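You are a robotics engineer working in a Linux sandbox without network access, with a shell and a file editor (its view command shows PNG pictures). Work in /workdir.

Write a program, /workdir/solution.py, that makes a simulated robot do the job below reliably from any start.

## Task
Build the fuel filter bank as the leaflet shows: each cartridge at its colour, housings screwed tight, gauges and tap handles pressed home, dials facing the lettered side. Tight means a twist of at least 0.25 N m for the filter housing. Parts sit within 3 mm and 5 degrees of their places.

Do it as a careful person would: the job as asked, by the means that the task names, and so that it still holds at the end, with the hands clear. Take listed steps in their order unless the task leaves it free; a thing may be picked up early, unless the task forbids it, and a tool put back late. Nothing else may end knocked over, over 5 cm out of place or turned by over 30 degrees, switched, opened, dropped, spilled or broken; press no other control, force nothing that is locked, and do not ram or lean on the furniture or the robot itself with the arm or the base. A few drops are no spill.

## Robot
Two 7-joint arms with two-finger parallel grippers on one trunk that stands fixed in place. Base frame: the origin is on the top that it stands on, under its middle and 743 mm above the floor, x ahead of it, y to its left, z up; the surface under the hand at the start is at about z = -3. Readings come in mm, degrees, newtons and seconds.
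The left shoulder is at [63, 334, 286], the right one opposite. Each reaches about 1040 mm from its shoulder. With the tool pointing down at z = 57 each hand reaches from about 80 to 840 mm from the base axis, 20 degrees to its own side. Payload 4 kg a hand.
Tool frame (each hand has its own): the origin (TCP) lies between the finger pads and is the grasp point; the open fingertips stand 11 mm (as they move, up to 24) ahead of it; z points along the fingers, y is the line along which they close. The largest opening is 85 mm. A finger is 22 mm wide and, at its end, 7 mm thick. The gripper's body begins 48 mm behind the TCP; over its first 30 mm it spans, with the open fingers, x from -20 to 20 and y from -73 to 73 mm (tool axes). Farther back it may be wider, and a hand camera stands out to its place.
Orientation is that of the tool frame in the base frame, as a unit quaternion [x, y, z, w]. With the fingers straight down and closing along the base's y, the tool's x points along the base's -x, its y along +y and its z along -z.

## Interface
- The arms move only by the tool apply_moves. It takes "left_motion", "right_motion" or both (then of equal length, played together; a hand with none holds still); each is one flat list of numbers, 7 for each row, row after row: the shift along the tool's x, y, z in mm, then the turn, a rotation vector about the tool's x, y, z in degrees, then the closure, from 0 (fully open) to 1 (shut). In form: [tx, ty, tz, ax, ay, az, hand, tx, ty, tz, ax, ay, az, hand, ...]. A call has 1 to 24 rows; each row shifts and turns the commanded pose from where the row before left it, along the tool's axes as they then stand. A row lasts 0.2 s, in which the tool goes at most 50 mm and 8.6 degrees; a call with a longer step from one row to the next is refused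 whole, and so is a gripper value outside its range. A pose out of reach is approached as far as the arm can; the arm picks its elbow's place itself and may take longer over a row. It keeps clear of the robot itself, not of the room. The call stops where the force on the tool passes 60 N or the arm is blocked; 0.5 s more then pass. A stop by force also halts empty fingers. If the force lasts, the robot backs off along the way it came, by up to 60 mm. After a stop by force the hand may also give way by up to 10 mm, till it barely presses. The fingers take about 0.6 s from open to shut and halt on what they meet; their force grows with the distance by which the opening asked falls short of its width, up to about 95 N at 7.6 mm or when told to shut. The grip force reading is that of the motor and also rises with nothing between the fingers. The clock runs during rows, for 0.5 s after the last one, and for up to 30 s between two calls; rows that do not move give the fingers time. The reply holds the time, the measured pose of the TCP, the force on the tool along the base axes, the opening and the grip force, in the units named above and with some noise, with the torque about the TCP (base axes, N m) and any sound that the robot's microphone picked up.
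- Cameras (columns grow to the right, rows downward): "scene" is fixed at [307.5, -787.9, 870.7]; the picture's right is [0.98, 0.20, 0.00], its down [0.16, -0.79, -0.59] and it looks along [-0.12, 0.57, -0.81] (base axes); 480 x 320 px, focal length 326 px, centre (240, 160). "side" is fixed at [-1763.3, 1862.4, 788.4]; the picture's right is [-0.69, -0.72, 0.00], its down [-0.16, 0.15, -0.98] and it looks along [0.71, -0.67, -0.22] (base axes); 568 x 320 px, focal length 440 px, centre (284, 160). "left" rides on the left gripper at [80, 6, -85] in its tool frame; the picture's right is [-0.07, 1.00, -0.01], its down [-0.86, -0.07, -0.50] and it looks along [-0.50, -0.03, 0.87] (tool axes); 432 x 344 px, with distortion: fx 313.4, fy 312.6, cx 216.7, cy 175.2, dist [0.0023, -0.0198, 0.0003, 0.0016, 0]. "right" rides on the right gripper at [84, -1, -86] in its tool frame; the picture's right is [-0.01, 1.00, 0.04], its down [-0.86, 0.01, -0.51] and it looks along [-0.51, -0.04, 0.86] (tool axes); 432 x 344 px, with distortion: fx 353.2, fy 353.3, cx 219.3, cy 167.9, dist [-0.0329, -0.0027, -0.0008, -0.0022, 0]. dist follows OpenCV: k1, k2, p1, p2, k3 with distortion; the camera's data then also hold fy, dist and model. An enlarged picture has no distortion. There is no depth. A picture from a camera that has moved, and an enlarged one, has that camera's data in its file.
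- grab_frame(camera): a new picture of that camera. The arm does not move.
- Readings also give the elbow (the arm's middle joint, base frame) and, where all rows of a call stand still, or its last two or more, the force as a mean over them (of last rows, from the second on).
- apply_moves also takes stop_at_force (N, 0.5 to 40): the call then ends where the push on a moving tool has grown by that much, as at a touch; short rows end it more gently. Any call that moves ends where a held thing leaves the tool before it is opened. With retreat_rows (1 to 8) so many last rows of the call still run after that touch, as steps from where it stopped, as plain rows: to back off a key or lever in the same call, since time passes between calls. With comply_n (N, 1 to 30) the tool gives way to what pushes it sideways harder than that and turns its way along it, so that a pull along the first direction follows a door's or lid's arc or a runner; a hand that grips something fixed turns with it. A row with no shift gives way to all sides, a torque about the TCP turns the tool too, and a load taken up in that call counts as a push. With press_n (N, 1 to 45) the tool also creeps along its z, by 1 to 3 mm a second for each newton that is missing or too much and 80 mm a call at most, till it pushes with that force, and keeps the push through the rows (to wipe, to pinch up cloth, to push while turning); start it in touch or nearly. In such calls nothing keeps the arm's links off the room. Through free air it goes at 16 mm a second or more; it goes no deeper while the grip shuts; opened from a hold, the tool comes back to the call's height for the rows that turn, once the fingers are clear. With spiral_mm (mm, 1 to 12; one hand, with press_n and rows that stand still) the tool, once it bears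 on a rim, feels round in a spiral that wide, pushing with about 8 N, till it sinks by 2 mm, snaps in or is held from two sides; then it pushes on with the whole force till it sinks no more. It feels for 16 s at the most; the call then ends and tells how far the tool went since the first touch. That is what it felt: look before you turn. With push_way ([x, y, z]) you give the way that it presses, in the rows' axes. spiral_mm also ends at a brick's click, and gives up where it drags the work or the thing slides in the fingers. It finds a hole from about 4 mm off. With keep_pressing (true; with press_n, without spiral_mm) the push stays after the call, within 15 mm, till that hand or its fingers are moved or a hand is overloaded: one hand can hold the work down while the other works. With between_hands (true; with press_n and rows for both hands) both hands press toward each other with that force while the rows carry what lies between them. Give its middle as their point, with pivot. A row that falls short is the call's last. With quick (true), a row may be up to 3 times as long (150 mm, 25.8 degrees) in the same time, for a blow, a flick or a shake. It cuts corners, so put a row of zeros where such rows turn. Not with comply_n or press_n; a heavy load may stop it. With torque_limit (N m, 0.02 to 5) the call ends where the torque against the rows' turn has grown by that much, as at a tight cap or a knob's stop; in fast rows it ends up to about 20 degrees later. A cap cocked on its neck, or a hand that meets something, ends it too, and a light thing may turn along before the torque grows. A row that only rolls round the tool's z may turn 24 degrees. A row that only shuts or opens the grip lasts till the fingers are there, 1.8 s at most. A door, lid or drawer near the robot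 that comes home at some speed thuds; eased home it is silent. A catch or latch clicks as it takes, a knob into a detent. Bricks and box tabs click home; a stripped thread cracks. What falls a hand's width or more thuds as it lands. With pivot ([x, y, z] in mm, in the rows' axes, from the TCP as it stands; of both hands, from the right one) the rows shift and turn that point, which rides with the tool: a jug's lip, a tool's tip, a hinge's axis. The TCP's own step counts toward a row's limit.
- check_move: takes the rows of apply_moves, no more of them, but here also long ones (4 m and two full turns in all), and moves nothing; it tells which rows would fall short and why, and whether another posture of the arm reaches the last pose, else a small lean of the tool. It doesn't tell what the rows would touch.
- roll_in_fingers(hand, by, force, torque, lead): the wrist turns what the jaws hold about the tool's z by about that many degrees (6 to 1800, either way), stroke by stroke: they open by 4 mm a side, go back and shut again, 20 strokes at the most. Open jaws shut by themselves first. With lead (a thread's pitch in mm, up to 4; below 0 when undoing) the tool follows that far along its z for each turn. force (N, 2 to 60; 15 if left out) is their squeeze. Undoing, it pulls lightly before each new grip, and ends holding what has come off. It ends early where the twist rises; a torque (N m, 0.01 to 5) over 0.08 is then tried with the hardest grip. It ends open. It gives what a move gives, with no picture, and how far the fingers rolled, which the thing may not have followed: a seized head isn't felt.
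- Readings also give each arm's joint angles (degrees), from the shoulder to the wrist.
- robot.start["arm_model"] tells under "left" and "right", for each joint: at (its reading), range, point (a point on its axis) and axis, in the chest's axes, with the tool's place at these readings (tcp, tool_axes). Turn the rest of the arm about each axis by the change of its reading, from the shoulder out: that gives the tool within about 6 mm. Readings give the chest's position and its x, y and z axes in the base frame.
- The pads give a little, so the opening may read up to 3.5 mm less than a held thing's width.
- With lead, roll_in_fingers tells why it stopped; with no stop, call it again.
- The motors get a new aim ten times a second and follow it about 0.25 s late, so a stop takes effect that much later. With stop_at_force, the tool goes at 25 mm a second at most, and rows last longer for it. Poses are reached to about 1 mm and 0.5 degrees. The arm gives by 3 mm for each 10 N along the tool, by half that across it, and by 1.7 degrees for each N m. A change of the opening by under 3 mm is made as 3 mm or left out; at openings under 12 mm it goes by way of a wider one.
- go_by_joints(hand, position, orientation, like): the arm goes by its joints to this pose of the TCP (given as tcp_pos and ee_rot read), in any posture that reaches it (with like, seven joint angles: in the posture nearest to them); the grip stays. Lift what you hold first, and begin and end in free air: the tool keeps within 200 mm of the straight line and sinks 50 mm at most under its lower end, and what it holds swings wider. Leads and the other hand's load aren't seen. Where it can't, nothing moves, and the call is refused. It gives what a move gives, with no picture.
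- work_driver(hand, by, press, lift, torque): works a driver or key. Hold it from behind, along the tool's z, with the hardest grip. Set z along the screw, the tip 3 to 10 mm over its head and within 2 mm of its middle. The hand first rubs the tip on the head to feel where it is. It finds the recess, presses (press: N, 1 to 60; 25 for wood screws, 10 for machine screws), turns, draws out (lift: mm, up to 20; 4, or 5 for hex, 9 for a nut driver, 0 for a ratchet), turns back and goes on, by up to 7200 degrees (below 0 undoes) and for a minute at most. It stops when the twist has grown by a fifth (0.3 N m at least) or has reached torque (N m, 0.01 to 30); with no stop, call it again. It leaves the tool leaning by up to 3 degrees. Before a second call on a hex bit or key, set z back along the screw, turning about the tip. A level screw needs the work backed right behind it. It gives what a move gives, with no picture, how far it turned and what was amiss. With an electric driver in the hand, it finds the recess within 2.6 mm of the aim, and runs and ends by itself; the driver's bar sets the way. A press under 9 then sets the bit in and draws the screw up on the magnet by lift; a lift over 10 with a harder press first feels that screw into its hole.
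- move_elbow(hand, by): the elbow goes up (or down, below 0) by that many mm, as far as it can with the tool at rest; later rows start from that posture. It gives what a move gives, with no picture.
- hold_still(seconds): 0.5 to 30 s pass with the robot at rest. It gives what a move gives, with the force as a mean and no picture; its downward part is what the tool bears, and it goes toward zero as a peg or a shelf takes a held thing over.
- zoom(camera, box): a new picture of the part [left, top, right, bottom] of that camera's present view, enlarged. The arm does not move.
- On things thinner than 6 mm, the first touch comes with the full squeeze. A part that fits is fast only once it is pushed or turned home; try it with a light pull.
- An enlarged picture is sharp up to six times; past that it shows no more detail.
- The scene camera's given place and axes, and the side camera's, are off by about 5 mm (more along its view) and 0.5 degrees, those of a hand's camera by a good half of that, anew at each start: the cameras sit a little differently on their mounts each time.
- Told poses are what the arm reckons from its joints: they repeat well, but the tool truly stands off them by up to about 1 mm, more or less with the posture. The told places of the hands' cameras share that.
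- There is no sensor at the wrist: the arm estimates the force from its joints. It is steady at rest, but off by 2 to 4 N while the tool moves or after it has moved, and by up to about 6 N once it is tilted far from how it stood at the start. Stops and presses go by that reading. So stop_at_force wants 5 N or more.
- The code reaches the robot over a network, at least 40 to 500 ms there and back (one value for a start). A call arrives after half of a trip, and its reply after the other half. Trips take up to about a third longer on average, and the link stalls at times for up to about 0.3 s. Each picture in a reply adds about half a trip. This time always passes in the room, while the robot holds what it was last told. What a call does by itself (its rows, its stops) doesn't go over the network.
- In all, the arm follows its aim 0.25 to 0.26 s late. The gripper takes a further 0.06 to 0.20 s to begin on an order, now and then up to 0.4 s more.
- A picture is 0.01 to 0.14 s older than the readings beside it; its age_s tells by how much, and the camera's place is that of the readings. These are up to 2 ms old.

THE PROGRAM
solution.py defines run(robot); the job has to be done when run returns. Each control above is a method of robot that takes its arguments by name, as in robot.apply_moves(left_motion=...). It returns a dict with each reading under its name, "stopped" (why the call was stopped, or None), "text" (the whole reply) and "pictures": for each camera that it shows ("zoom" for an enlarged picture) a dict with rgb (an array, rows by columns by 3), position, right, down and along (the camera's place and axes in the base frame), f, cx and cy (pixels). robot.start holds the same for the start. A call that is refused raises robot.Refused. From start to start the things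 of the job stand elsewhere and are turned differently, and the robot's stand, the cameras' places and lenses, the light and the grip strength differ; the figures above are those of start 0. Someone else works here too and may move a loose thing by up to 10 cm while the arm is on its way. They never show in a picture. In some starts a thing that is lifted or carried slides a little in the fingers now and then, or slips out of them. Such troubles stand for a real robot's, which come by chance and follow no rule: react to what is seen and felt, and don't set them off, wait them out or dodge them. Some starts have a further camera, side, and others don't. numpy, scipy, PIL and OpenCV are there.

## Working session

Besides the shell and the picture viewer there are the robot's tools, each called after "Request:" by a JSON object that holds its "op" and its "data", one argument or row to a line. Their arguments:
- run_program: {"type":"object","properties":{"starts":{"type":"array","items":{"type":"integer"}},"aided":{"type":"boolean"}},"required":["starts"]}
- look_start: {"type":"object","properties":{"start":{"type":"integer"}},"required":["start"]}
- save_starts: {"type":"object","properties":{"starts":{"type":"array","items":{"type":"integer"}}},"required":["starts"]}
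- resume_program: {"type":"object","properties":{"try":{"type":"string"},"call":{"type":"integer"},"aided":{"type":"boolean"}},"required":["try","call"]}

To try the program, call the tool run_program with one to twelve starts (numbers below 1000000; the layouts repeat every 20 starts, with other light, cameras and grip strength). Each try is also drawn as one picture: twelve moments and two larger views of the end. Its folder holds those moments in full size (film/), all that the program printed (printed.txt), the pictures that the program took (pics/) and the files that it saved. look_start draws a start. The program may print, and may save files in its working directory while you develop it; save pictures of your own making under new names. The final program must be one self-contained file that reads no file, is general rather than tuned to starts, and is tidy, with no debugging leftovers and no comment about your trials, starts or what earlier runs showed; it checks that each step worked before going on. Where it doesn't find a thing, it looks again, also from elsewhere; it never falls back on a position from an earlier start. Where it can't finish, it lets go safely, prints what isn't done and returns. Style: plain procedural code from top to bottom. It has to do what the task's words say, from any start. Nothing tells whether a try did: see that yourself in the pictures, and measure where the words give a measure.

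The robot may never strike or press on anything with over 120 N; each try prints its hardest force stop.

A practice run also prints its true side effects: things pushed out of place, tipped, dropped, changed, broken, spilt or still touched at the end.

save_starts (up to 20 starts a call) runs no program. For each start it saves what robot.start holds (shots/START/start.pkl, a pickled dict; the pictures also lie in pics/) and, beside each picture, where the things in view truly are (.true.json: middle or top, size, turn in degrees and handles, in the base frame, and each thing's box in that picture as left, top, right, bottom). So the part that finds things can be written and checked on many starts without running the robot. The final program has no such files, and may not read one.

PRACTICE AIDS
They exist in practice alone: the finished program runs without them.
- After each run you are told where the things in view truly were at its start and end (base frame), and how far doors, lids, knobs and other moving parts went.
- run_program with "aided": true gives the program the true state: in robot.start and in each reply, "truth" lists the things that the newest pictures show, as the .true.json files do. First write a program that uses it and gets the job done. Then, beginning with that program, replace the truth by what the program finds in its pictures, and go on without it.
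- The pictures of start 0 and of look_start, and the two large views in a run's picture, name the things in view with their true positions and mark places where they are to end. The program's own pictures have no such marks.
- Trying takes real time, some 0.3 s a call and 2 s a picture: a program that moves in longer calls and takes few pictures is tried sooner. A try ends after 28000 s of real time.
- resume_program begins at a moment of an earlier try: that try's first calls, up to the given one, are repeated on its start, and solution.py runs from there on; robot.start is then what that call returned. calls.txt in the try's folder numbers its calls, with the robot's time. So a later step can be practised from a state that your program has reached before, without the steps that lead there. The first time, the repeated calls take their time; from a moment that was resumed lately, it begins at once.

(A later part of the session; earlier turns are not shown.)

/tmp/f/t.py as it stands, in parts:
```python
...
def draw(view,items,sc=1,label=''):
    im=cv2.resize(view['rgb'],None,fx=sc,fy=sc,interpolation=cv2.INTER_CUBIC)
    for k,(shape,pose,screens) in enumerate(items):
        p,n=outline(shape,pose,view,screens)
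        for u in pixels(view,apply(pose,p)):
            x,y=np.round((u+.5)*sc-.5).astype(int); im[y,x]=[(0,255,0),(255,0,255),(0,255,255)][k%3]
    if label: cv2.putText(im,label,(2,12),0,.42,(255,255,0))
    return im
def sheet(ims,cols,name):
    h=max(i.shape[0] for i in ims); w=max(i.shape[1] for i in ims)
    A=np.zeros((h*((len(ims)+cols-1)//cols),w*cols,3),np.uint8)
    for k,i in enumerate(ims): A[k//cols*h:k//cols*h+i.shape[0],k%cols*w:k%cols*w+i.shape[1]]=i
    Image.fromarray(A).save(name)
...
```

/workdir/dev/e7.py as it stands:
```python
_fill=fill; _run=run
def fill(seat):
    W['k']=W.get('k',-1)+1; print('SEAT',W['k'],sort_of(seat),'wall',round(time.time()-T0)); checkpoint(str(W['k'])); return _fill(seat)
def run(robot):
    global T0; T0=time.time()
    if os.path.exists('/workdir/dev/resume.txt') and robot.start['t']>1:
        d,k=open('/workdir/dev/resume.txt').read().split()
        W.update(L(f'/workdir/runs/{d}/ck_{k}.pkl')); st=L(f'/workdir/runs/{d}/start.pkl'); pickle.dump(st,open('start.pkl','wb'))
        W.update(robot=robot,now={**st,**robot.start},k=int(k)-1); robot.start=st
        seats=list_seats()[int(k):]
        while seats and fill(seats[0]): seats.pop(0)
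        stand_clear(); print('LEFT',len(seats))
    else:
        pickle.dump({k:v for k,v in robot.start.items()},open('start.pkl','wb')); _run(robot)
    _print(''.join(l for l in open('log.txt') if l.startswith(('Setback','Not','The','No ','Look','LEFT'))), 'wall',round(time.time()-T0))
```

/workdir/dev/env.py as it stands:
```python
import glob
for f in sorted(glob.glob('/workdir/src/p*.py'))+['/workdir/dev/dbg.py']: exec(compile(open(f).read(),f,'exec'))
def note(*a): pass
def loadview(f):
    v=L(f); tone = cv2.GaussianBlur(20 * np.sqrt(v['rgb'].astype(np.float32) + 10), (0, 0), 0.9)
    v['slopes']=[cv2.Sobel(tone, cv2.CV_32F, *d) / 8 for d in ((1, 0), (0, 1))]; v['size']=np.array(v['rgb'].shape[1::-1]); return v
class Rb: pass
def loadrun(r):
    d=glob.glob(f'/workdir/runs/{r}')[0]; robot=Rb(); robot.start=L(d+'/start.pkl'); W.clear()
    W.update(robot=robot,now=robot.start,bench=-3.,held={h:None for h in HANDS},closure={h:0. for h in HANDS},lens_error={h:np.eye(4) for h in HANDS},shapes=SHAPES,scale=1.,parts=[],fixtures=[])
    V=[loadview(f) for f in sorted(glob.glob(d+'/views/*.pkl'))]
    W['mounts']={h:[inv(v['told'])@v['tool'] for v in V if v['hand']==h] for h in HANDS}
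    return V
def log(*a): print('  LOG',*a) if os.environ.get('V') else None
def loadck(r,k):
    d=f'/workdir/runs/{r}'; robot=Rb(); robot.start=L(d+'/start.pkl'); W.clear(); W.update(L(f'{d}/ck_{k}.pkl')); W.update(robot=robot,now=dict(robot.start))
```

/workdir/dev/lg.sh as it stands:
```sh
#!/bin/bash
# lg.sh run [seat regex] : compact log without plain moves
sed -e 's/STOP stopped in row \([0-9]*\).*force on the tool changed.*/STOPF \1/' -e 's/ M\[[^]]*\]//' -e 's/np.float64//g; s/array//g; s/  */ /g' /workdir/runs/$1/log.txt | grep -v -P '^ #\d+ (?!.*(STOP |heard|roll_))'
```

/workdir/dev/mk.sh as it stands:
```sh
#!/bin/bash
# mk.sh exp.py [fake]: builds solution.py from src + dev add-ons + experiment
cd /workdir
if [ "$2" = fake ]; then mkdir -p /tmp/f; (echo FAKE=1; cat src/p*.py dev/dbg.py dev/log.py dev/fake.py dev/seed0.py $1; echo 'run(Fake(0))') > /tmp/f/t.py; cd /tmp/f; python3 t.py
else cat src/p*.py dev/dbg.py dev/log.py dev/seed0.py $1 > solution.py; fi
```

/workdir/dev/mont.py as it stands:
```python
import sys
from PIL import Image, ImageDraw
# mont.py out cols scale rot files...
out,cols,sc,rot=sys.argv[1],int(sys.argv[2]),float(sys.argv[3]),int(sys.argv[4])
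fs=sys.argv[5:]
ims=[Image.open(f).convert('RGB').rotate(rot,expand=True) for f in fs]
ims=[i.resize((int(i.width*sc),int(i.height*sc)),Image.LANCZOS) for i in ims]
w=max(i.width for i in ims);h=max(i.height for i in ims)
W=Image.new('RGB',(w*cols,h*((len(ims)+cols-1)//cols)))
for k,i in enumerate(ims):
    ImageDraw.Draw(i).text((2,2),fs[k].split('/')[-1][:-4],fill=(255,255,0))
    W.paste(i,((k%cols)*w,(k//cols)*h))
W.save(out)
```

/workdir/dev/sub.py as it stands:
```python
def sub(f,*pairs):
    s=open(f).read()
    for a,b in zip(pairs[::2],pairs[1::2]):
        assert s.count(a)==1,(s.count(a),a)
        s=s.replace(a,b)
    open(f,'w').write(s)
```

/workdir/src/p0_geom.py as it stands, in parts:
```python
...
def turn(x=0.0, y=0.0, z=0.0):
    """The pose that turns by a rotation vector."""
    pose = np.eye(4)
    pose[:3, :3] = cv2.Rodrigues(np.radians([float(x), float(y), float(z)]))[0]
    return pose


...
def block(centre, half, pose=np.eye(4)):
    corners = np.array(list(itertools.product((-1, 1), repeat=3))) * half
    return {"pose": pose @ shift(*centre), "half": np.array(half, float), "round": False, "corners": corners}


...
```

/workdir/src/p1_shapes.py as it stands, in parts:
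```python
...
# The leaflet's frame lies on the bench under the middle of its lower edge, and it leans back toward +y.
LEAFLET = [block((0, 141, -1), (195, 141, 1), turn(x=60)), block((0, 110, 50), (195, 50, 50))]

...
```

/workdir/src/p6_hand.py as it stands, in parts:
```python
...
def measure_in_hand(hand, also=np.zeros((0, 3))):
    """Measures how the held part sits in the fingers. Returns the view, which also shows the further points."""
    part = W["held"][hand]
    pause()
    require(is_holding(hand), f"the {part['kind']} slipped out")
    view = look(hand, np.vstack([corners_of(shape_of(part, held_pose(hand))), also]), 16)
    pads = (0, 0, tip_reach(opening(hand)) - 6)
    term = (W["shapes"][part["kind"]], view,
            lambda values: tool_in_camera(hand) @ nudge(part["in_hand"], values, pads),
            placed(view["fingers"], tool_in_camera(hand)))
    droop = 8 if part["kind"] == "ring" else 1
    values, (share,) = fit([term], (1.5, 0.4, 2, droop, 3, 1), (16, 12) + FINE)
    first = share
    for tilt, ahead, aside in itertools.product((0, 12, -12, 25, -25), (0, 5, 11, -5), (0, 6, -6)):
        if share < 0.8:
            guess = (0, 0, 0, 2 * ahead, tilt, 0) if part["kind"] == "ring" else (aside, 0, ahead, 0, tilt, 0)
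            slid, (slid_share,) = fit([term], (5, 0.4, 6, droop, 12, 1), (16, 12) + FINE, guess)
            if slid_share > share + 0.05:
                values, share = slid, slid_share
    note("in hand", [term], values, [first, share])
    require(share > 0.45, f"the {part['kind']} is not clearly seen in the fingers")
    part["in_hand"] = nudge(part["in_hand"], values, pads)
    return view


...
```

```bash
cd /workdir && bash dev/lg.sh 019_start20 | grep -v "LOG still\|FIT refine\|LOG tries" | cut -c1-200 | head -120
```

```text
SEAT 14 ('housing', None) wall 0
CHECKPOINT 14 call 753
 LOG PLAN ('housing', None) left 99 [556. 261. 22.] {'width': (47.0), 'open': (63.0), 'tilt': 90, 'spin': 90, 'top': 0, 'rank': 0}
 LOG confirm housing [556. 261. 22.] [0.9, 0.85, 0.6, 0.66]
 FIT in hand [ 0.82 -0.24 -1.72 -0.26 -0.92 0.22] [0.91 0.91]
 FIT in hand [-0.1 -0.03 -0.05 -0.03 -0.16 0.05] [0.9 0.9]
 LOG handover 0.67 [-0.3 -1.3 -1.3]
 FIT in hand [ 0.35 0.16 -0.44 0.11 0.28 -0.01] [0.83 0.83]
 FIT in hand [-0.38 -0.11 0.12 0.08 -0.18 0.02] [0.93 0.93]
 FIT seat [ 0.1 0.04 -0.06] [0.88]
 FIT seat [0. 0. 0.] [0.]
 LOG lowered housing [-0.2 0. 6.3]
 LOG pushed housing [-0.2 0. 6.3]
 LOG on seat housing [1. 0.1 7.4] [ 0.2 0. -0.1] 0.89
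 LOG on seat housing [1.1 0.3 7.4] [ 0.5 0.1 -0.2] 0.92
 #821 t1684.9 roll_ r {'by': 1440, 'force': 20, 'torque': 0.5, 'lead': 2.0} p[278.2, -117.6, 133.0] F[1.6, 1.4, -1.0] w70.0 g0.0 fingers rolled: 920.0 | strokes: 6
 #822 t1724.5 roll_ r {'by': 1440, 'force': 20, 'torque': 0.5, 'lead': 2.0} p[278.8, -117.9, 132.4] F[1.8, 1.4, -0.6] w69.6 g0.0 STOP the twist at the wrist rose to the torque asked for fingers rolled
 LOG touched housing [ 0.1 0.6 -0.9]
 LOG felt housing [ 0.1 0.6 -0.9]
SEAT 15 ('handle', 'red') wall 197
CHECKPOINT 15 call 830
 LOG PLAN ('handle', 'red') right 116 [135. 135. 6.] {'width': (42.4), 'open': (58.4), 'tilt': -90, 'spin': 270, 'top': 0, 'rank': 0}
 LOG confirm handle [135. 135. 6.] [0.78, 0.85]
 FIT in hand [-0.9 -0. 1.34 0.22 1.75 -0.01] [0.86 0.86]
 FIT in hand [ 0.02 -0.01 -0.17 -0.01 -0.56 -0.01] [0.95 0.95]
 LOG handover 0.91 [-0.8 -0.9 1. ]
 FIT in hand [-1.37 -0.09 1.1 -0.13 2.86 -0.65] [0.93 0.93]
 FIT in hand [-0.25 0.04 0.28 0.05 -0.92 0.25] [0.96 0.96]
 FIT seat [ 0.19 -0.15 -0.02] [0.9]
 LOG lowered handle [ 0.5 -0.1 1.4]
 #880 t1850.6 apply l {'press_n': 32, 'push_way': [0.03230262671254099, 0.005639665178616049, 0.9994622226398268]} p[236.1, 86.5, 77.5] F[-5.1, 2.1, 30.5] w14.8 g60.2 heard: snap
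 LOG pushed handle [ 0.2 -0.3 0.3]
 LOG on seat handle [ 0.5 -0.1 -0.2] [ 0. -0.3 -0.8] 0.87
 LOG touched handle [0.1 0.2 0. ]
 LOG felt handle [ 0.1 0.2 -0.3]
SEAT 16 ('handle', 'green') wall 324
CHECKPOINT 16 call 893
 LOG PLAN ('handle', 'green') right 107 [353. 260. 6.] {'width': (42.4), 'open': (58.4), 'tilt': 90, 'spin': 90, 'top': 0, 'rank': 0}
 LOG confirm handle [353. 260. 6.] [0.85, 0.8]
 FIT in hand [-0.8 0.07 0.97 0.05 -2.1 -0.01] [0.98 0.98]
 FIT in hand [-0. 0.01 -0.02 -0. 0.19 0.03] [0.96 0.96]
 LOG handover 0.53 [-0.3 -1. 0.1]
 FIT in hand [-0.52 0.1 -0.77 0.04 0.79 0.15] [0.9 0.9]
 FIT in hand [ 0.31 -0.07 -0.41 -0.07 0.6 -0.12] [0.92 0.92]
 FIT seat [ 0.07 -0.52 -0.02] [0.83]
 LOG lowered handle [-0.2 -0.1 9.4]
 #947 t1956.6 apply l {'press_n': 32, 'push_way': [0.0239530536144518, 0.0024492897059852584, 0.9997100840756177]} p[259.5, -176.6, 73.9] F[-6.3, 12.7, 30.9] w14.8 g47.0 heard: snap
 LOG pushed handle [-0. 0.4 -0.3]
 LOG on seat handle [ 0.3 -0.1 -0.3] [ 0.2 -0.4 -0.4] 0.82
 LOG touched handle [0. 0.1 0.1]
 LOG felt handle [ 0.1 -0.1 -0.2]
SEAT 17 ('gauge', None) wall 427
CHECKPOINT 17 call 960
 LOG PLAN ('gauge', None) right 115 [ 554. -369. 7.] {'width': (38.9), 'open': (54.9), 'tilt': -90, 'spin': 270, 'top': 0, 'rank': 0}
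 LOG confirm gauge [ 554. -369. 7.] [0.91, 0.76]
 FIT in hand [-0.5 0.11 1.14 -0.07 -0.28 0.2 ] [0.82 0.82]
 FIT in hand [-0.17 -0.02 0.27 -0.02 0.04 0.08] [0.83 0.83]
 LOG handover 0.78 [-0.2 -0.3 0.4]
 FIT in hand [-0.98 -0.07 1.71 -0.6 -0.8 0.56] [0.77 0.77]
 FIT in hand [ 3.28 -0.17 0.4 -0.06 -0.46 -0.72] [0.67 0.77]
 FIT in hand [-2.79 -0.12 -1.38 0.03 -3.34 -0.58] [0.63 0.81]
 FIT in hand [ 0.24 -0. -0.23 -0.01 0.21 0. ] [0.77 0.77]
 FIT seat [ 0.51 -0.18 0.02] [0.91]
 #1017 t2085.0 apply l {'stop_at_force': 8} p[284.0, 94.6, 94.6] F[-2.0, -1.8, 2.7] w18.8 g56.3 heard: snap
 LOG lowered gauge [0.2 0.2 0.5]
 LOG pushed gauge [0.2 0.4 0.3]
 LOG on seat gauge [ 0.3 -0.3 1. ] [-0.5 0.3 -0.5] 0.89
 LOG touched gauge [ 0.2 -0.4 -0.3]
 LOG felt gauge [ 0.3 -0.4 -0.8]
SEAT 18 ('gauge', None) wall 534
CHECKPOINT 18 call 1030
 LOG PLAN ('gauge', None) left 138 [ 306. -328. 15.] {'width': (15.8), 'open': (31.8), 'tilt': 90, 'spin': 90, 'top': 0, 'rank': 1}
 LOG confirm gauge [ 306. -328. 15.] [0.86, 0.78]
 FIT in hand [-0.06 -0.14 -0.49 -0.15 -0.96 0.04] [0.83 0.83]
 FIT in hand [ 0.03 0.01 0.03 -0.1 -0.18 -0.04] [0.8 0.8]
 LOG handover 0.93 [-0.3 -0.5 0.5]
 FIT in hand [-1.22 0.02 2. 0.33 -7.13 -0.28] [0.75 0.83]
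 REFUSED go_by_joints it found no way there; nothing moved [ 26. -1. 1. 115. -7. 64. 72.] [ 308. -173. 273.]
 FIT in hand [ 0.27 0.15 -1.29 -0.03 7.8 0.9 ] [0.75 0.81]
 FIT in hand [-0.05 -0.02 0.17 -0.02 -0.48 0.22] [0.75 0.75]
 FIT seat [-0.16 -0.01 0.02] [0.85]
 LOG lowered gauge [ 0.7 -0.6 1. ]
 #1078 t2196.7 apply r {'press_n': 32, 'push_way': [0.005798203317260558, -0.002528961005181969, 0.9999799923971107]} p[307.9, -171.5, 94.0] F[-4.5, -1.7, 31.3] w18.8 g54.4 heard: snap
 LOG pushed gauge [ 0.5 -0.8 -0.1]
 LOG on seat gauge [0.2 0. 0.6] [-0.4 0. 0.7] 0.89
 LOG touched gauge [ 0.5 0.5 -0.3]
 LOG felt gauge [ 0.4 0.6 -0.7]
LEFT 0
```

View /workdir/runs/019_start20/film.png

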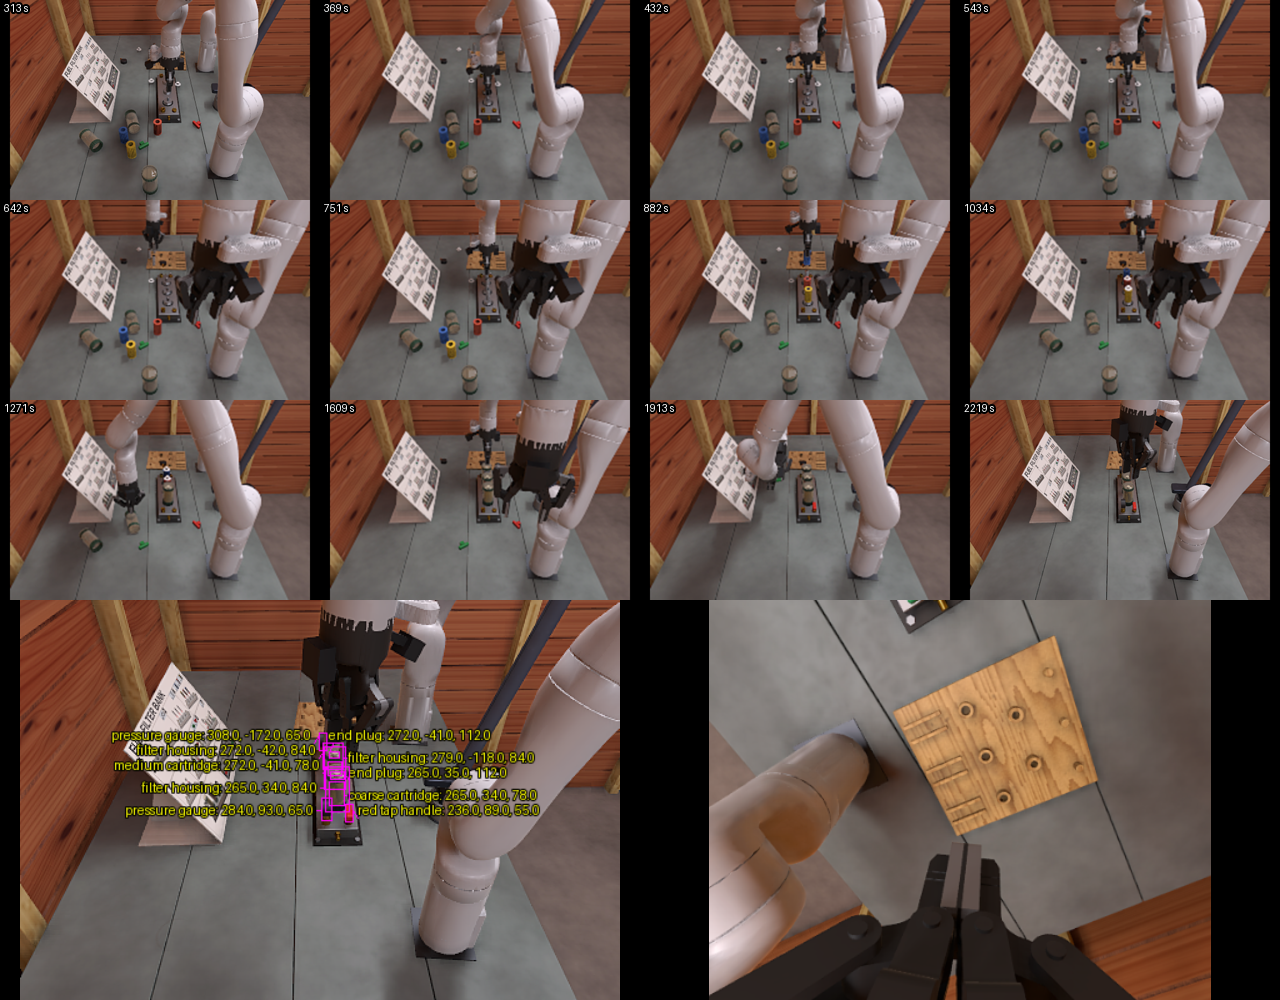

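```bash
cd /workdir && ls runs/019_start20/fits | awk -F_ '$1>=985' | grep -v refine | tr '\n' ' '; python3 dev/mont.py /tmp/m.png 4 1 0 $(ls runs/019_start20/fits/* | awk -F/ '$4>="0990"' | grep inhand) $(ls runs/019_start20/fits/*refine* | tail -1)
```

```text
0997_197_inhand.png 1002_198_inhand.png 1005_199_inhand.png 1008_200_inhand.png 1008_201_seat.png 1044_208_inhand.png 1052_209_inhand.png 1062_211_inhand.png 1068_212_inhand.png 1071_213_inhand.png 1071_214_seat.png 
```

View /tmp/m.png

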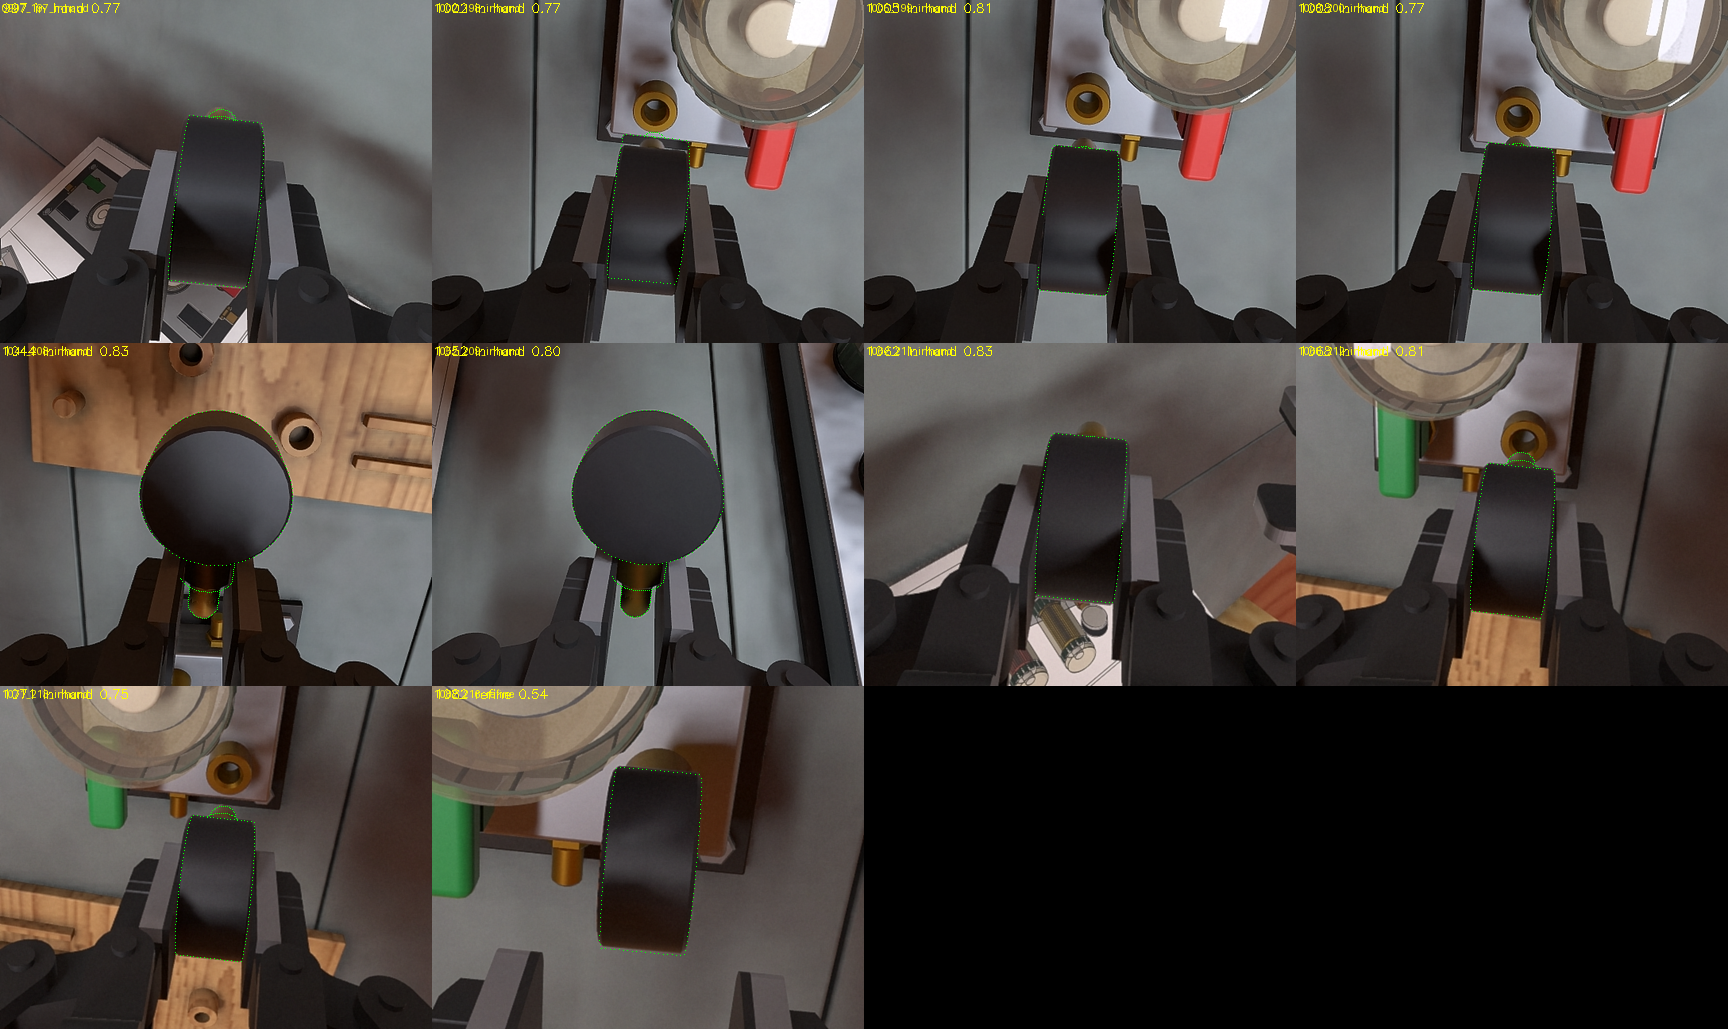

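```bash
cd /workdir && cat > /tmp/ed.py <<'EOF'
exec(open('dev/sub.py').read())
sub('src/p6_hand.py',
'''    first = share
''','''    first = share
    to_beat = share + 0.15
''',
'''        if share < 0.8:
            guess''','''        if to_beat < 0.85:
            guess''',
'''            if slid_share > share + 0.05:
                values, share = slid, slid_share
''','''            if slid_share > to_beat:
                values, share, to_beat = slid, slid_share, slid_share + 0.04
''')
sub('src/p1_shapes.py','block((0, 110, 50), (195, 50, 50))]','block((0, 141, -1), (225, 141, 1), turn(x=60)),\n           block((0, 110, 50), (225, 50, 50))]')
EOF
python3 /tmp/ed.py; bash dev/mk.sh dev/e7.py; rm dev/resume.txt; df -h /workdir | tail -1; du -sh runs
```

```text
/dev/vda        252G  2.3G   79G   3% /
687M	runs
```

Request:
{"op": "run_program", "data": {
  "starts": [0,21,22,23,24,25]
}}

```text
start 0: the program ran to its end; ended at 2138 s after 1105 calls; force stops 0; side effects: none; picture: runs/020_start0/film.png
truly, at the start (base frame, mm): seal ring middle [206.0, -330.0, 16.0], turned 70.0 degrees; core tube middle [360.0, -326.0, 39.0], turned -168.0 degrees; coarse cartridge middle [388.0, 305.0, 30.0], turned 51.0 degrees; end plug middle [220.0, -141.0, 10.0], turned -14.0 degrees; seal ring middle [207.0, -399.0, 16.0], turned 102.0 degrees; core tube middle [395.0, -404.0, 39.0], turned 104.0 degrees; medium cartridge middle [301.0, 187.0, 30.0], turned -146.0 degrees; end plug middle [475.0, -514.0, 10.0], turned 169.0 degrees; seal ring middle [202.0, -475.0, 16.0], turned 94.0 degrees; core tube middle [371.0, -479.0, 39.0], turned -7.0 degrees; fine cartridge middle [429.0, 239.0, 30.0], turned 20.0 degrees; end plug middle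 [360.0, -161.0, 10.0], turned -41.0 degrees; filter housing middle [308.0, 428.0, 47.0], turned -115.0 degrees; filter housing middle [556.0, 261.0, 21.0], turned 138.0 degrees; filter housing middle [410.0, 153.0, 21.0], turned -70.0 degrees; pressure gauge middle [305.0, -328.0, 16.0], turned 2.0 degrees
truly, at the end (base frame, mm): seal ring middle [265.0, 34.0, 33.0], turned 64.0 degrees; coarse cartridge middle [266.0, 35.0, 78.0], turned -25.0 degrees; end plug middle [279.0, -117.0, 112.0], turned -8.0 degrees; seal ring middle [272.0, -41.0, 33.0], turned 84.0 degrees; medium cartridge middle [272.0, -41.0, 78.0], turned -110.0 degrees; end plug middle [272.0, -41.0, 113.0], turned -176.0 degrees; seal ring middle [278.0, -117.0, 33.0], turned 82.0 degrees; fine cartridge middle [279.0, -117.0, 78.0], turned 77.0 degrees; end plug middle [265.0, 36.0, 112.0], turned -7.0 degrees; filter housing middle [265.0, 34.0, 84.0], turned -1.0 degrees; filter housing middle [279.0, -118.0, 84.0], turned 147.0 degrees; filter housing middle [272.0, -42.0, 84.0], turned 147.0 degrees; pressure gauge middle [308.0, -172.0, 65.0], turned -86.0 degrees; red tap handle middle [236.0, 89.0, 55.0], turned 95.0 degrees; pressure gauge middle [284.0, 93.0, 65.0], turned -85.0 degrees; green tap handle middle [260.0, -176.0, 55.0], turned -85.0 degrees
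Setback with a handle: the handle does not go into its seat.
Setback with a handle: the handle does not go into its seat.
The filter bank is built.
 wall 2158

start 21: the program ran to its end; ended at 2250 s after 1040 calls; force stops 0; side effects: none; picture: runs/020_start21/film.png
truly, at the start (base frame, mm): seal ring middle [242.0, -398.0, 13.0], turned 76.0 degrees; core tube middle [443.0, -434.0, 37.0], turned 154.0 degrees; coarse cartridge middle [329.0, 93.0, 28.0], turned 85.0 degrees; end plug middle [334.0, -298.0, 7.0], turned 51.0 degrees; seal ring middle [230.0, -468.0, 13.0], turned 68.0 degrees; core tube middle [414.0, -506.0, 37.0], turned -110.0 degrees; medium cartridge middle [441.0, 55.0, 28.0], turned -146.0 degrees; end plug middle [429.0, -295.0, 7.0], turned 63.0 degrees; seal ring middle [221.0, -542.0, 13.0], turned 91.0 degrees; core tube middle [378.0, -584.0, 37.0], turned -15.0 degrees; fine cartridge middle [304.0, 251.0, 28.0], turned 145.0 degrees; end plug middle [160.0, -310.0, 7.0], turned -164.0 degrees; filter housing middle [433.0, 386.0, 18.0], turned 169.0 degrees; filter housing middle [513.0, 198.0, 18.0], turned -37.0 degrees; filter housing middle [440.0, -44.0, 18.0], turned 85.0 degrees; pressure gauge middle [458.0, -479.0, 9.0], turned -16.0 degrees
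truly, at the end (base frame, mm): seal ring middle [288.0, -117.0, 30.0], turned 91.0 degrees; core tube middle [296.0, -37.0, 78.0], turned -150.0 degrees; coarse cartridge middle [297.0, -37.0, 78.0], turned 127.0 degrees; end plug middle [297.0, -37.0, 114.0], turned 116.0 degrees; seal ring middle [280.0, -196.0, 31.0], turned 161.0 degrees; core tube middle [289.0, -116.0, 78.0], turned -45.0 degrees; medium cartridge middle [289.0, -117.0, 78.0], turned -103.0 degrees; end plug middle [289.0, -116.0, 114.0], turned 157.0 degrees; seal ring middle [296.0, -37.0, 31.0], turned -56.0 degrees; core tube middle [280.0, -196.0, 78.0], turned 69.0 degrees; fine cartridge middle [280.0, -196.0, 78.0], turned 55.0 degrees; end plug middle [281.0, -197.0, 114.0], turned -135.0 degrees; filter housing middle [280.0, -196.0, 84.0], turned 92.0 degrees; filter housing middle [297.0, -37.0, 84.0], turned 88.0 degrees; filter housing middle [288.0, -117.0, 84.0], turned 79.0 degrees; pressure gauge middle [463.0, -479.0, 8.0], turned -22.0 degrees
Setback with a tube: a part is no longer where it was.
Setback with a tube: a part is no longer where it was.
Not done: gauge.
 wall 2138

start 22: the program ran to its end; ended at 2200 s after 1112 calls; force stops 0; side effects: none; picture: runs/020_start22/film.png
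truly, at the start (base frame, mm): seal ring middle [320.0, -525.0, 13.0], turned 121.0 degrees; core tube middle [526.0, -464.0, 40.0], turned -120.0 degrees; coarse cartridge middle [278.0, 127.0, 29.0], turned -11.0 degrees; end plug middle [569.0, -506.0, 6.0], turned 107.0 degrees; seal ring middle [330.0, -599.0, 13.0], turned -83.0 degrees; core tube middle [517.0, -544.0, 40.0], turned 97.0 degrees; medium cartridge middle [333.0, 196.0, 29.0], turned -174.0 degrees; end plug middle [212.0, -385.0, 6.0], turned 48.0 degrees; seal ring middle [353.0, -681.0, 13.0], turned -73.0 degrees; core tube middle [525.0, -641.0, 40.0], turned 155.0 degrees; fine cartridge middle [236.0, 54.0, 29.0], turned -56.0 degrees; end plug middle [349.0, -399.0, 13.0], turned 112.0 degrees; filter housing middle [233.0, 312.0, 19.0], turned 2.0 degrees; filter housing middle [397.0, 132.0, 49.0], turned -87.0 degrees; filter housing middle [404.0, 16.0, 19.0], turned -42.0 degrees; pressure gauge middle [455.0, -417.0, 3.0], turned -48.0 degrees
truly, at the end (base frame, mm): seal ring middle [285.0, -122.0, 33.0], turned -84.0 degrees; core tube middle [304.0, -296.0, 85.0], turned 96.0 degrees; coarse cartridge middle [283.0, -121.0, 85.0], turned -91.0 degrees; end plug middle [284.0, -121.0, 124.0], turned -121.0 degrees; seal ring middle [294.0, -208.0, 33.0], turned -58.0 degrees; core tube middle [284.0, -121.0, 85.0], turned 155.0 degrees; medium cartridge middle [295.0, -209.0, 85.0], turned -121.0 degrees; end plug middle [295.0, -209.0, 124.0], turned -14.0 degrees; seal ring middle [304.0, -296.0, 33.0], turned -72.0 degrees; core tube middle [294.0, -208.0, 85.0], turned -116.0 degrees; fine cartridge middle [304.0, -295.0, 85.0], turned -142.0 degrees; end plug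 middle [304.0, -295.0, 124.0], turned -147.0 degrees; filter housing middle [304.0, -296.0, 91.0], turned -143.0 degrees; filter housing middle [285.0, -121.0, 91.0], turned -85.0 degrees; filter housing middle [294.0, -209.0, 91.0], turned -152.0 degrees; pressure gauge middle [338.0, -358.0, 69.0], turned -85.0 degrees
Setback with a tube: the right arm was stopped (stopped (right hand): the held thing left the tool; the commanded pose is now the measured one).
Setback with a plug: the left arm has no clear way.
Setback with a plug: the left arm has no clear way.
The filter bank is built.
 wall 2139

start 23: the program ran to its end; ended at 2271 s after 998 calls; force stops 0; side effects: none; picture: runs/020_start23/film.png
truly, at the start (base frame, mm): seal ring middle [236.0, -324.0, 11.0], turned -81.0 degrees; core tube middle [399.0, -303.0, 34.0], turned 139.0 degrees; coarse cartridge middle [390.0, 392.0, 25.0], turned 29.0 degrees; end plug middle [132.0, -145.0, 5.0], turned 83.0 degrees; seal ring middle [252.0, -391.0, 11.0], turned -57.0 degrees; core tube middle [407.0, -348.0, 34.0], turned -94.0 degrees; medium cartridge middle [173.0, 311.0, 25.0], turned -95.0 degrees; end plug middle [398.0, -76.0, 5.0], turned 147.0 degrees; seal ring middle [256.0, -458.0, 11.0], turned 115.0 degrees; core tube middle [428.0, -450.0, 34.0], turned -172.0 degrees; fine cartridge middle [208.0, 201.0, 25.0], turned -21.0 degrees; end plug middle [225.0, -241.0, 5.0], turned -130.0 degrees; filter housing middle [276.0, 453.0, 16.0], turned -6.0 degrees; filter housing middle [406.0, 310.0, 16.0], turned -25.0 degrees; filter housing middle [474.0, 167.0, 16.0], turned 101.0 degrees; pressure gauge middle [337.0, -394.0, 11.0], turned 176.0 degrees
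truly, at the end (base frame, mm): seal ring middle [285.0, 26.0, 28.0], turned -85.0 degrees; core tube middle [286.0, 26.0, 73.0], turned 166.0 degrees; coarse cartridge middle [286.0, 26.0, 73.0], turned -96.0 degrees; end plug middle [275.0, -127.0, 107.0], turned 134.0 degrees; seal ring middle [275.0, -126.0, 28.0], turned -80.0 degrees; core tube middle [280.0, -50.0, 73.0], turned -6.0 degrees; medium cartridge middle [279.0, -50.0, 73.0], turned -78.0 degrees; end plug middle [286.0, 26.0, 107.0], turned 131.0 degrees; seal ring middle [280.0, -50.0, 28.0], turned -173.0 degrees; core tube middle [275.0, -126.0, 73.0], turned -56.0 degrees; fine cartridge middle [275.0, -126.0, 73.0], turned 8.0 degrees; end plug middle [280.0, -50.0, 107.0], turned -76.0 degrees; filter housing middle [275.0, -126.0, 79.0], turned 24.0 degrees; filter housing middle [280.0, -50.0, 79.0], turned 5.0 degrees; filter housing middle [286.0, 26.0, 79.0], turned 5.0 degrees; pressure gauge middle [336.0, -394.0, 11.0], turned 176.0 degrees
Not done: gauge.
 wall 2231

start 24: the program ran to its end; ended at 2215 s after 977 calls; force stops 0; side effects: none; picture: runs/020_start24/film.png
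truly, at the start (base frame, mm): seal ring middle [219.0, -234.0, 11.0], turned -111.0 degrees; core tube middle [407.0, -232.0, 35.0], turned -11.0 degrees; coarse cartridge middle [299.0, 360.0, 25.0], turned -145.0 degrees; end plug middle [210.0, -451.0, 4.0], turned -70.0 degrees; seal ring middle [210.0, -306.0, 11.0], turned 103.0 degrees; core tube middle [382.0, -304.0, 35.0], turned -143.0 degrees; medium cartridge middle [327.0, 445.0, 25.0], turned -91.0 degrees; end plug middle [430.0, -13.0, 4.0], turned 64.0 degrees; seal ring middle [200.0, -377.0, 11.0], turned 97.0 degrees; core tube middle [407.0, -391.0, 35.0], turned -101.0 degrees; fine cartridge middle [352.0, 241.0, 25.0], turned -35.0 degrees; end plug middle [432.0, -387.0, 4.0], turned -93.0 degrees; filter housing middle [458.0, 502.0, 16.0], turned 114.0 degrees; filter housing middle [422.0, 351.0, 16.0], turned 147.0 degrees; filter housing middle [414.0, 148.0, 16.0], turned 160.0 degrees; pressure gauge middle [473.0, -250.0, 1.0], turned 113.0 degrees
truly, at the end (base frame, mm): seal ring middle [262.0, 107.0, 28.0], turned -33.0 degrees; core tube middle [262.0, 107.0, 76.0], turned 71.0 degrees; coarse cartridge middle [263.0, 107.0, 76.0], turned -159.0 degrees; end plug middle [253.0, -50.0, 111.0], turned -56.0 degrees; seal ring middle [257.0, 27.0, 28.0], turned 64.0 degrees; core tube middle [258.0, 28.0, 76.0], turned -42.0 degrees; medium cartridge middle [258.0, 28.0, 76.0], turned -92.0 degrees; end plug middle [263.0, 107.0, 111.0], turned 126.0 degrees; seal ring middle [252.0, -52.0, 28.0], turned 76.0 degrees; fine cartridge middle [253.0, -51.0, 76.0], turned -40.0 degrees; end plug middle [258.0, 28.0, 111.0], turned -79.0 degrees; filter housing middle [253.0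, -52.0, 81.0], turned -23.0 degrees; filter housing middle [258.0, 28.0, 81.0], turned -19.0 degrees; filter housing middle [262.0, 107.0, 81.0], turned -20.0 degrees; pressure gauge middle [291.0, 165.0, 61.0], turned -94.0 degrees; red tap handle middle [241.0, 168.0, 51.0], turned -94.0 degrees
The filter bank is built.
 wall 2152

start 25: the program ran to its end; ended at 245 s after 114 calls; force stops 0; side effects: none; picture: runs/020_start25/film.png
truly, at the start (base frame, mm): seal ring middle [189.0, -248.0, 16.0], turned -73.0 degrees; core tube middle [376.0, -263.0, 39.0], turned 127.0 degrees; coarse cartridge middle [194.0, 248.0, 30.0], turned -150.0 degrees; end plug middle [329.0, -199.0, 10.0], turned 122.0 degrees; seal ring middle [187.0, -315.0, 16.0], turned -92.0 degrees; core tube middle [349.0, -342.0, 39.0], turned 175.0 degrees; medium cartridge middle [296.0, 202.0, 30.0], turned 41.0 degrees; end plug middle [125.0, -268.0, 10.0], turned -26.0 degrees; seal ring middle [194.0, -386.0, 16.0], turned 100.0 degrees; core tube middle [357.0, -374.0, 39.0], turned -78.0 degrees; fine cartridge middle [189.0, 503.0, 30.0], turned 170.0 degrees; end plug middle [296.0, -393.0, 19.0], turned 21.0 degrees; filter housing middle [333.0, 398.0, 21.0], turned -100.0 degrees; filter housing middle [455.0, 324.0, 21.0], turned 110.0 degrees; filter housing middle [417.0, 133.0, 21.0], turned -116.0 degrees; pressure gauge middle [270.0, -281.0, 16.0], turned -49.0 degrees
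truly, at the end (base frame, mm): seal ring middle [189.0, -248.0, 16.0], turned -73.0 degrees; core tube middle [376.0, -263.0, 39.0], turned 127.0 degrees; coarse cartridge middle [194.0, 248.0, 30.0], turned -150.0 degrees; end plug middle [329.0, -199.0, 10.0], turned 122.0 degrees; seal ring middle [187.0, -315.0, 16.0], turned -92.0 degrees; core tube middle [349.0, -342.0, 39.0], turned 175.0 degrees; medium cartridge middle [296.0, 202.0, 30.0], turned 41.0 degrees; end plug middle [125.0, -268.0, 10.0], turned -26.0 degrees; seal ring middle [194.0, -386.0, 16.0], turned 100.0 degrees; core tube middle [357.0, -374.0, 39.0], turned -78.0 degrees; fine cartridge middle [189.0, 503.0, 30.0], turned 170.0 degrees; end plug middle [296.0, -393.0, 19.0], turned 21.0 degrees; filter housing middle [333.0, 398.0, 21.0], turned -100.0 degrees; filter housing middle [455.0, 324.0, 21.0], turned 110.0 degrees; filter housing middle [417.0, 133.0, 21.0], turned -116.0 degrees; pressure gauge middle [270.0, -281.0, 16.0], turned -49.0 degrees
Looking again: the bank is not seen.
Looking again: the bank is not seen.
Looking again: the bank is not seen.
Nothing is fitted: the bank, the tray and the leaflet were not all found.
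 wall 295
```

```bash
cd /workdir; bash dev/lg.sh 020_start25 | cut -c1-250 | head -20; for s in 21 23; do bash dev/lg.sh 020_start$s | sed -n '/SEAT 18/,$p' | cut -c1-200 | head; bash dev/lg.sh 020_start$s | grep "candidate ('gauge"; done; python3 - <<'EOF'
exec(open('/workdir/dev/env.py').read())
V=loadrun('020_start25')
sheet([draw(v,[],1,str(v['n'])+' '+v['hand']) for v in V[6:15]],3,'/tmp/m.png')
EOF
```

```text
 LOG pads [ 0.94 1.44 -0.06 -0.03 0.02 0.02] [0.99 0.96] [0.48 0.43 0.75 0.98 0.98 0.98 0.98 0.98 0.8 ]
 LOG pads [ 1.67 -0.1 3.27 -0.05 0.02 0.07] [0.99 0.98] [0.58 0.45 0.46 0.58 0.99 0.63 0.99 0.99 0.76]
 LOG bank [0.04 0.05 0.05 0.04 0.07 0.09] [([ 240., -380.]), ([ 335., -394.]), ([ 239., -370.]), ([ 331., -397.]), ([ 338., -412.]), ([ 225., -375.])]
Looking again: the bank is not seen.
 LOG bank [0.1 0.07 0.08 0.1 0.08 0.09] [([ 265., -393.]), ([ 339., -423.]), ([ 334., -413.]), ([ 270., -392.]), ([ 331., -413.]), ([ 324., -385.])]
Looking again: the bank is not seen.
 LOG bank [0.07 0.07 0.09 0.06 0.07 0.07] [([ 266., -394.]), ([ 340., -421.]), ([ 273., -391.]), ([ 265., -392.]), ([ 269., -397.]), ([ 335., -395.])]
Looking again: the bank is not seen.
Nothing is fitted: the bank, the tray and the leaflet were not all found.
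SEAT 18 ('gauge', None) wall 2131
CHECKPOINT 18 call 1038
Not done: gauge.
 LOG candidate ('gauge', None) [ 512. -526. 3.] 0.66
 LOG candidate ('gauge', None) [ 459. -479. 3.] 0.6
SEAT 18 ('gauge', None) wall 2223
CHECKPOINT 18 call 996
Not done: gauge.
 LOG candidate ('gauge', None) [ 305. -529. 2.] 0.64
 LOG candidate ('gauge', None) [ 337. -394. 11.] 0.6
```

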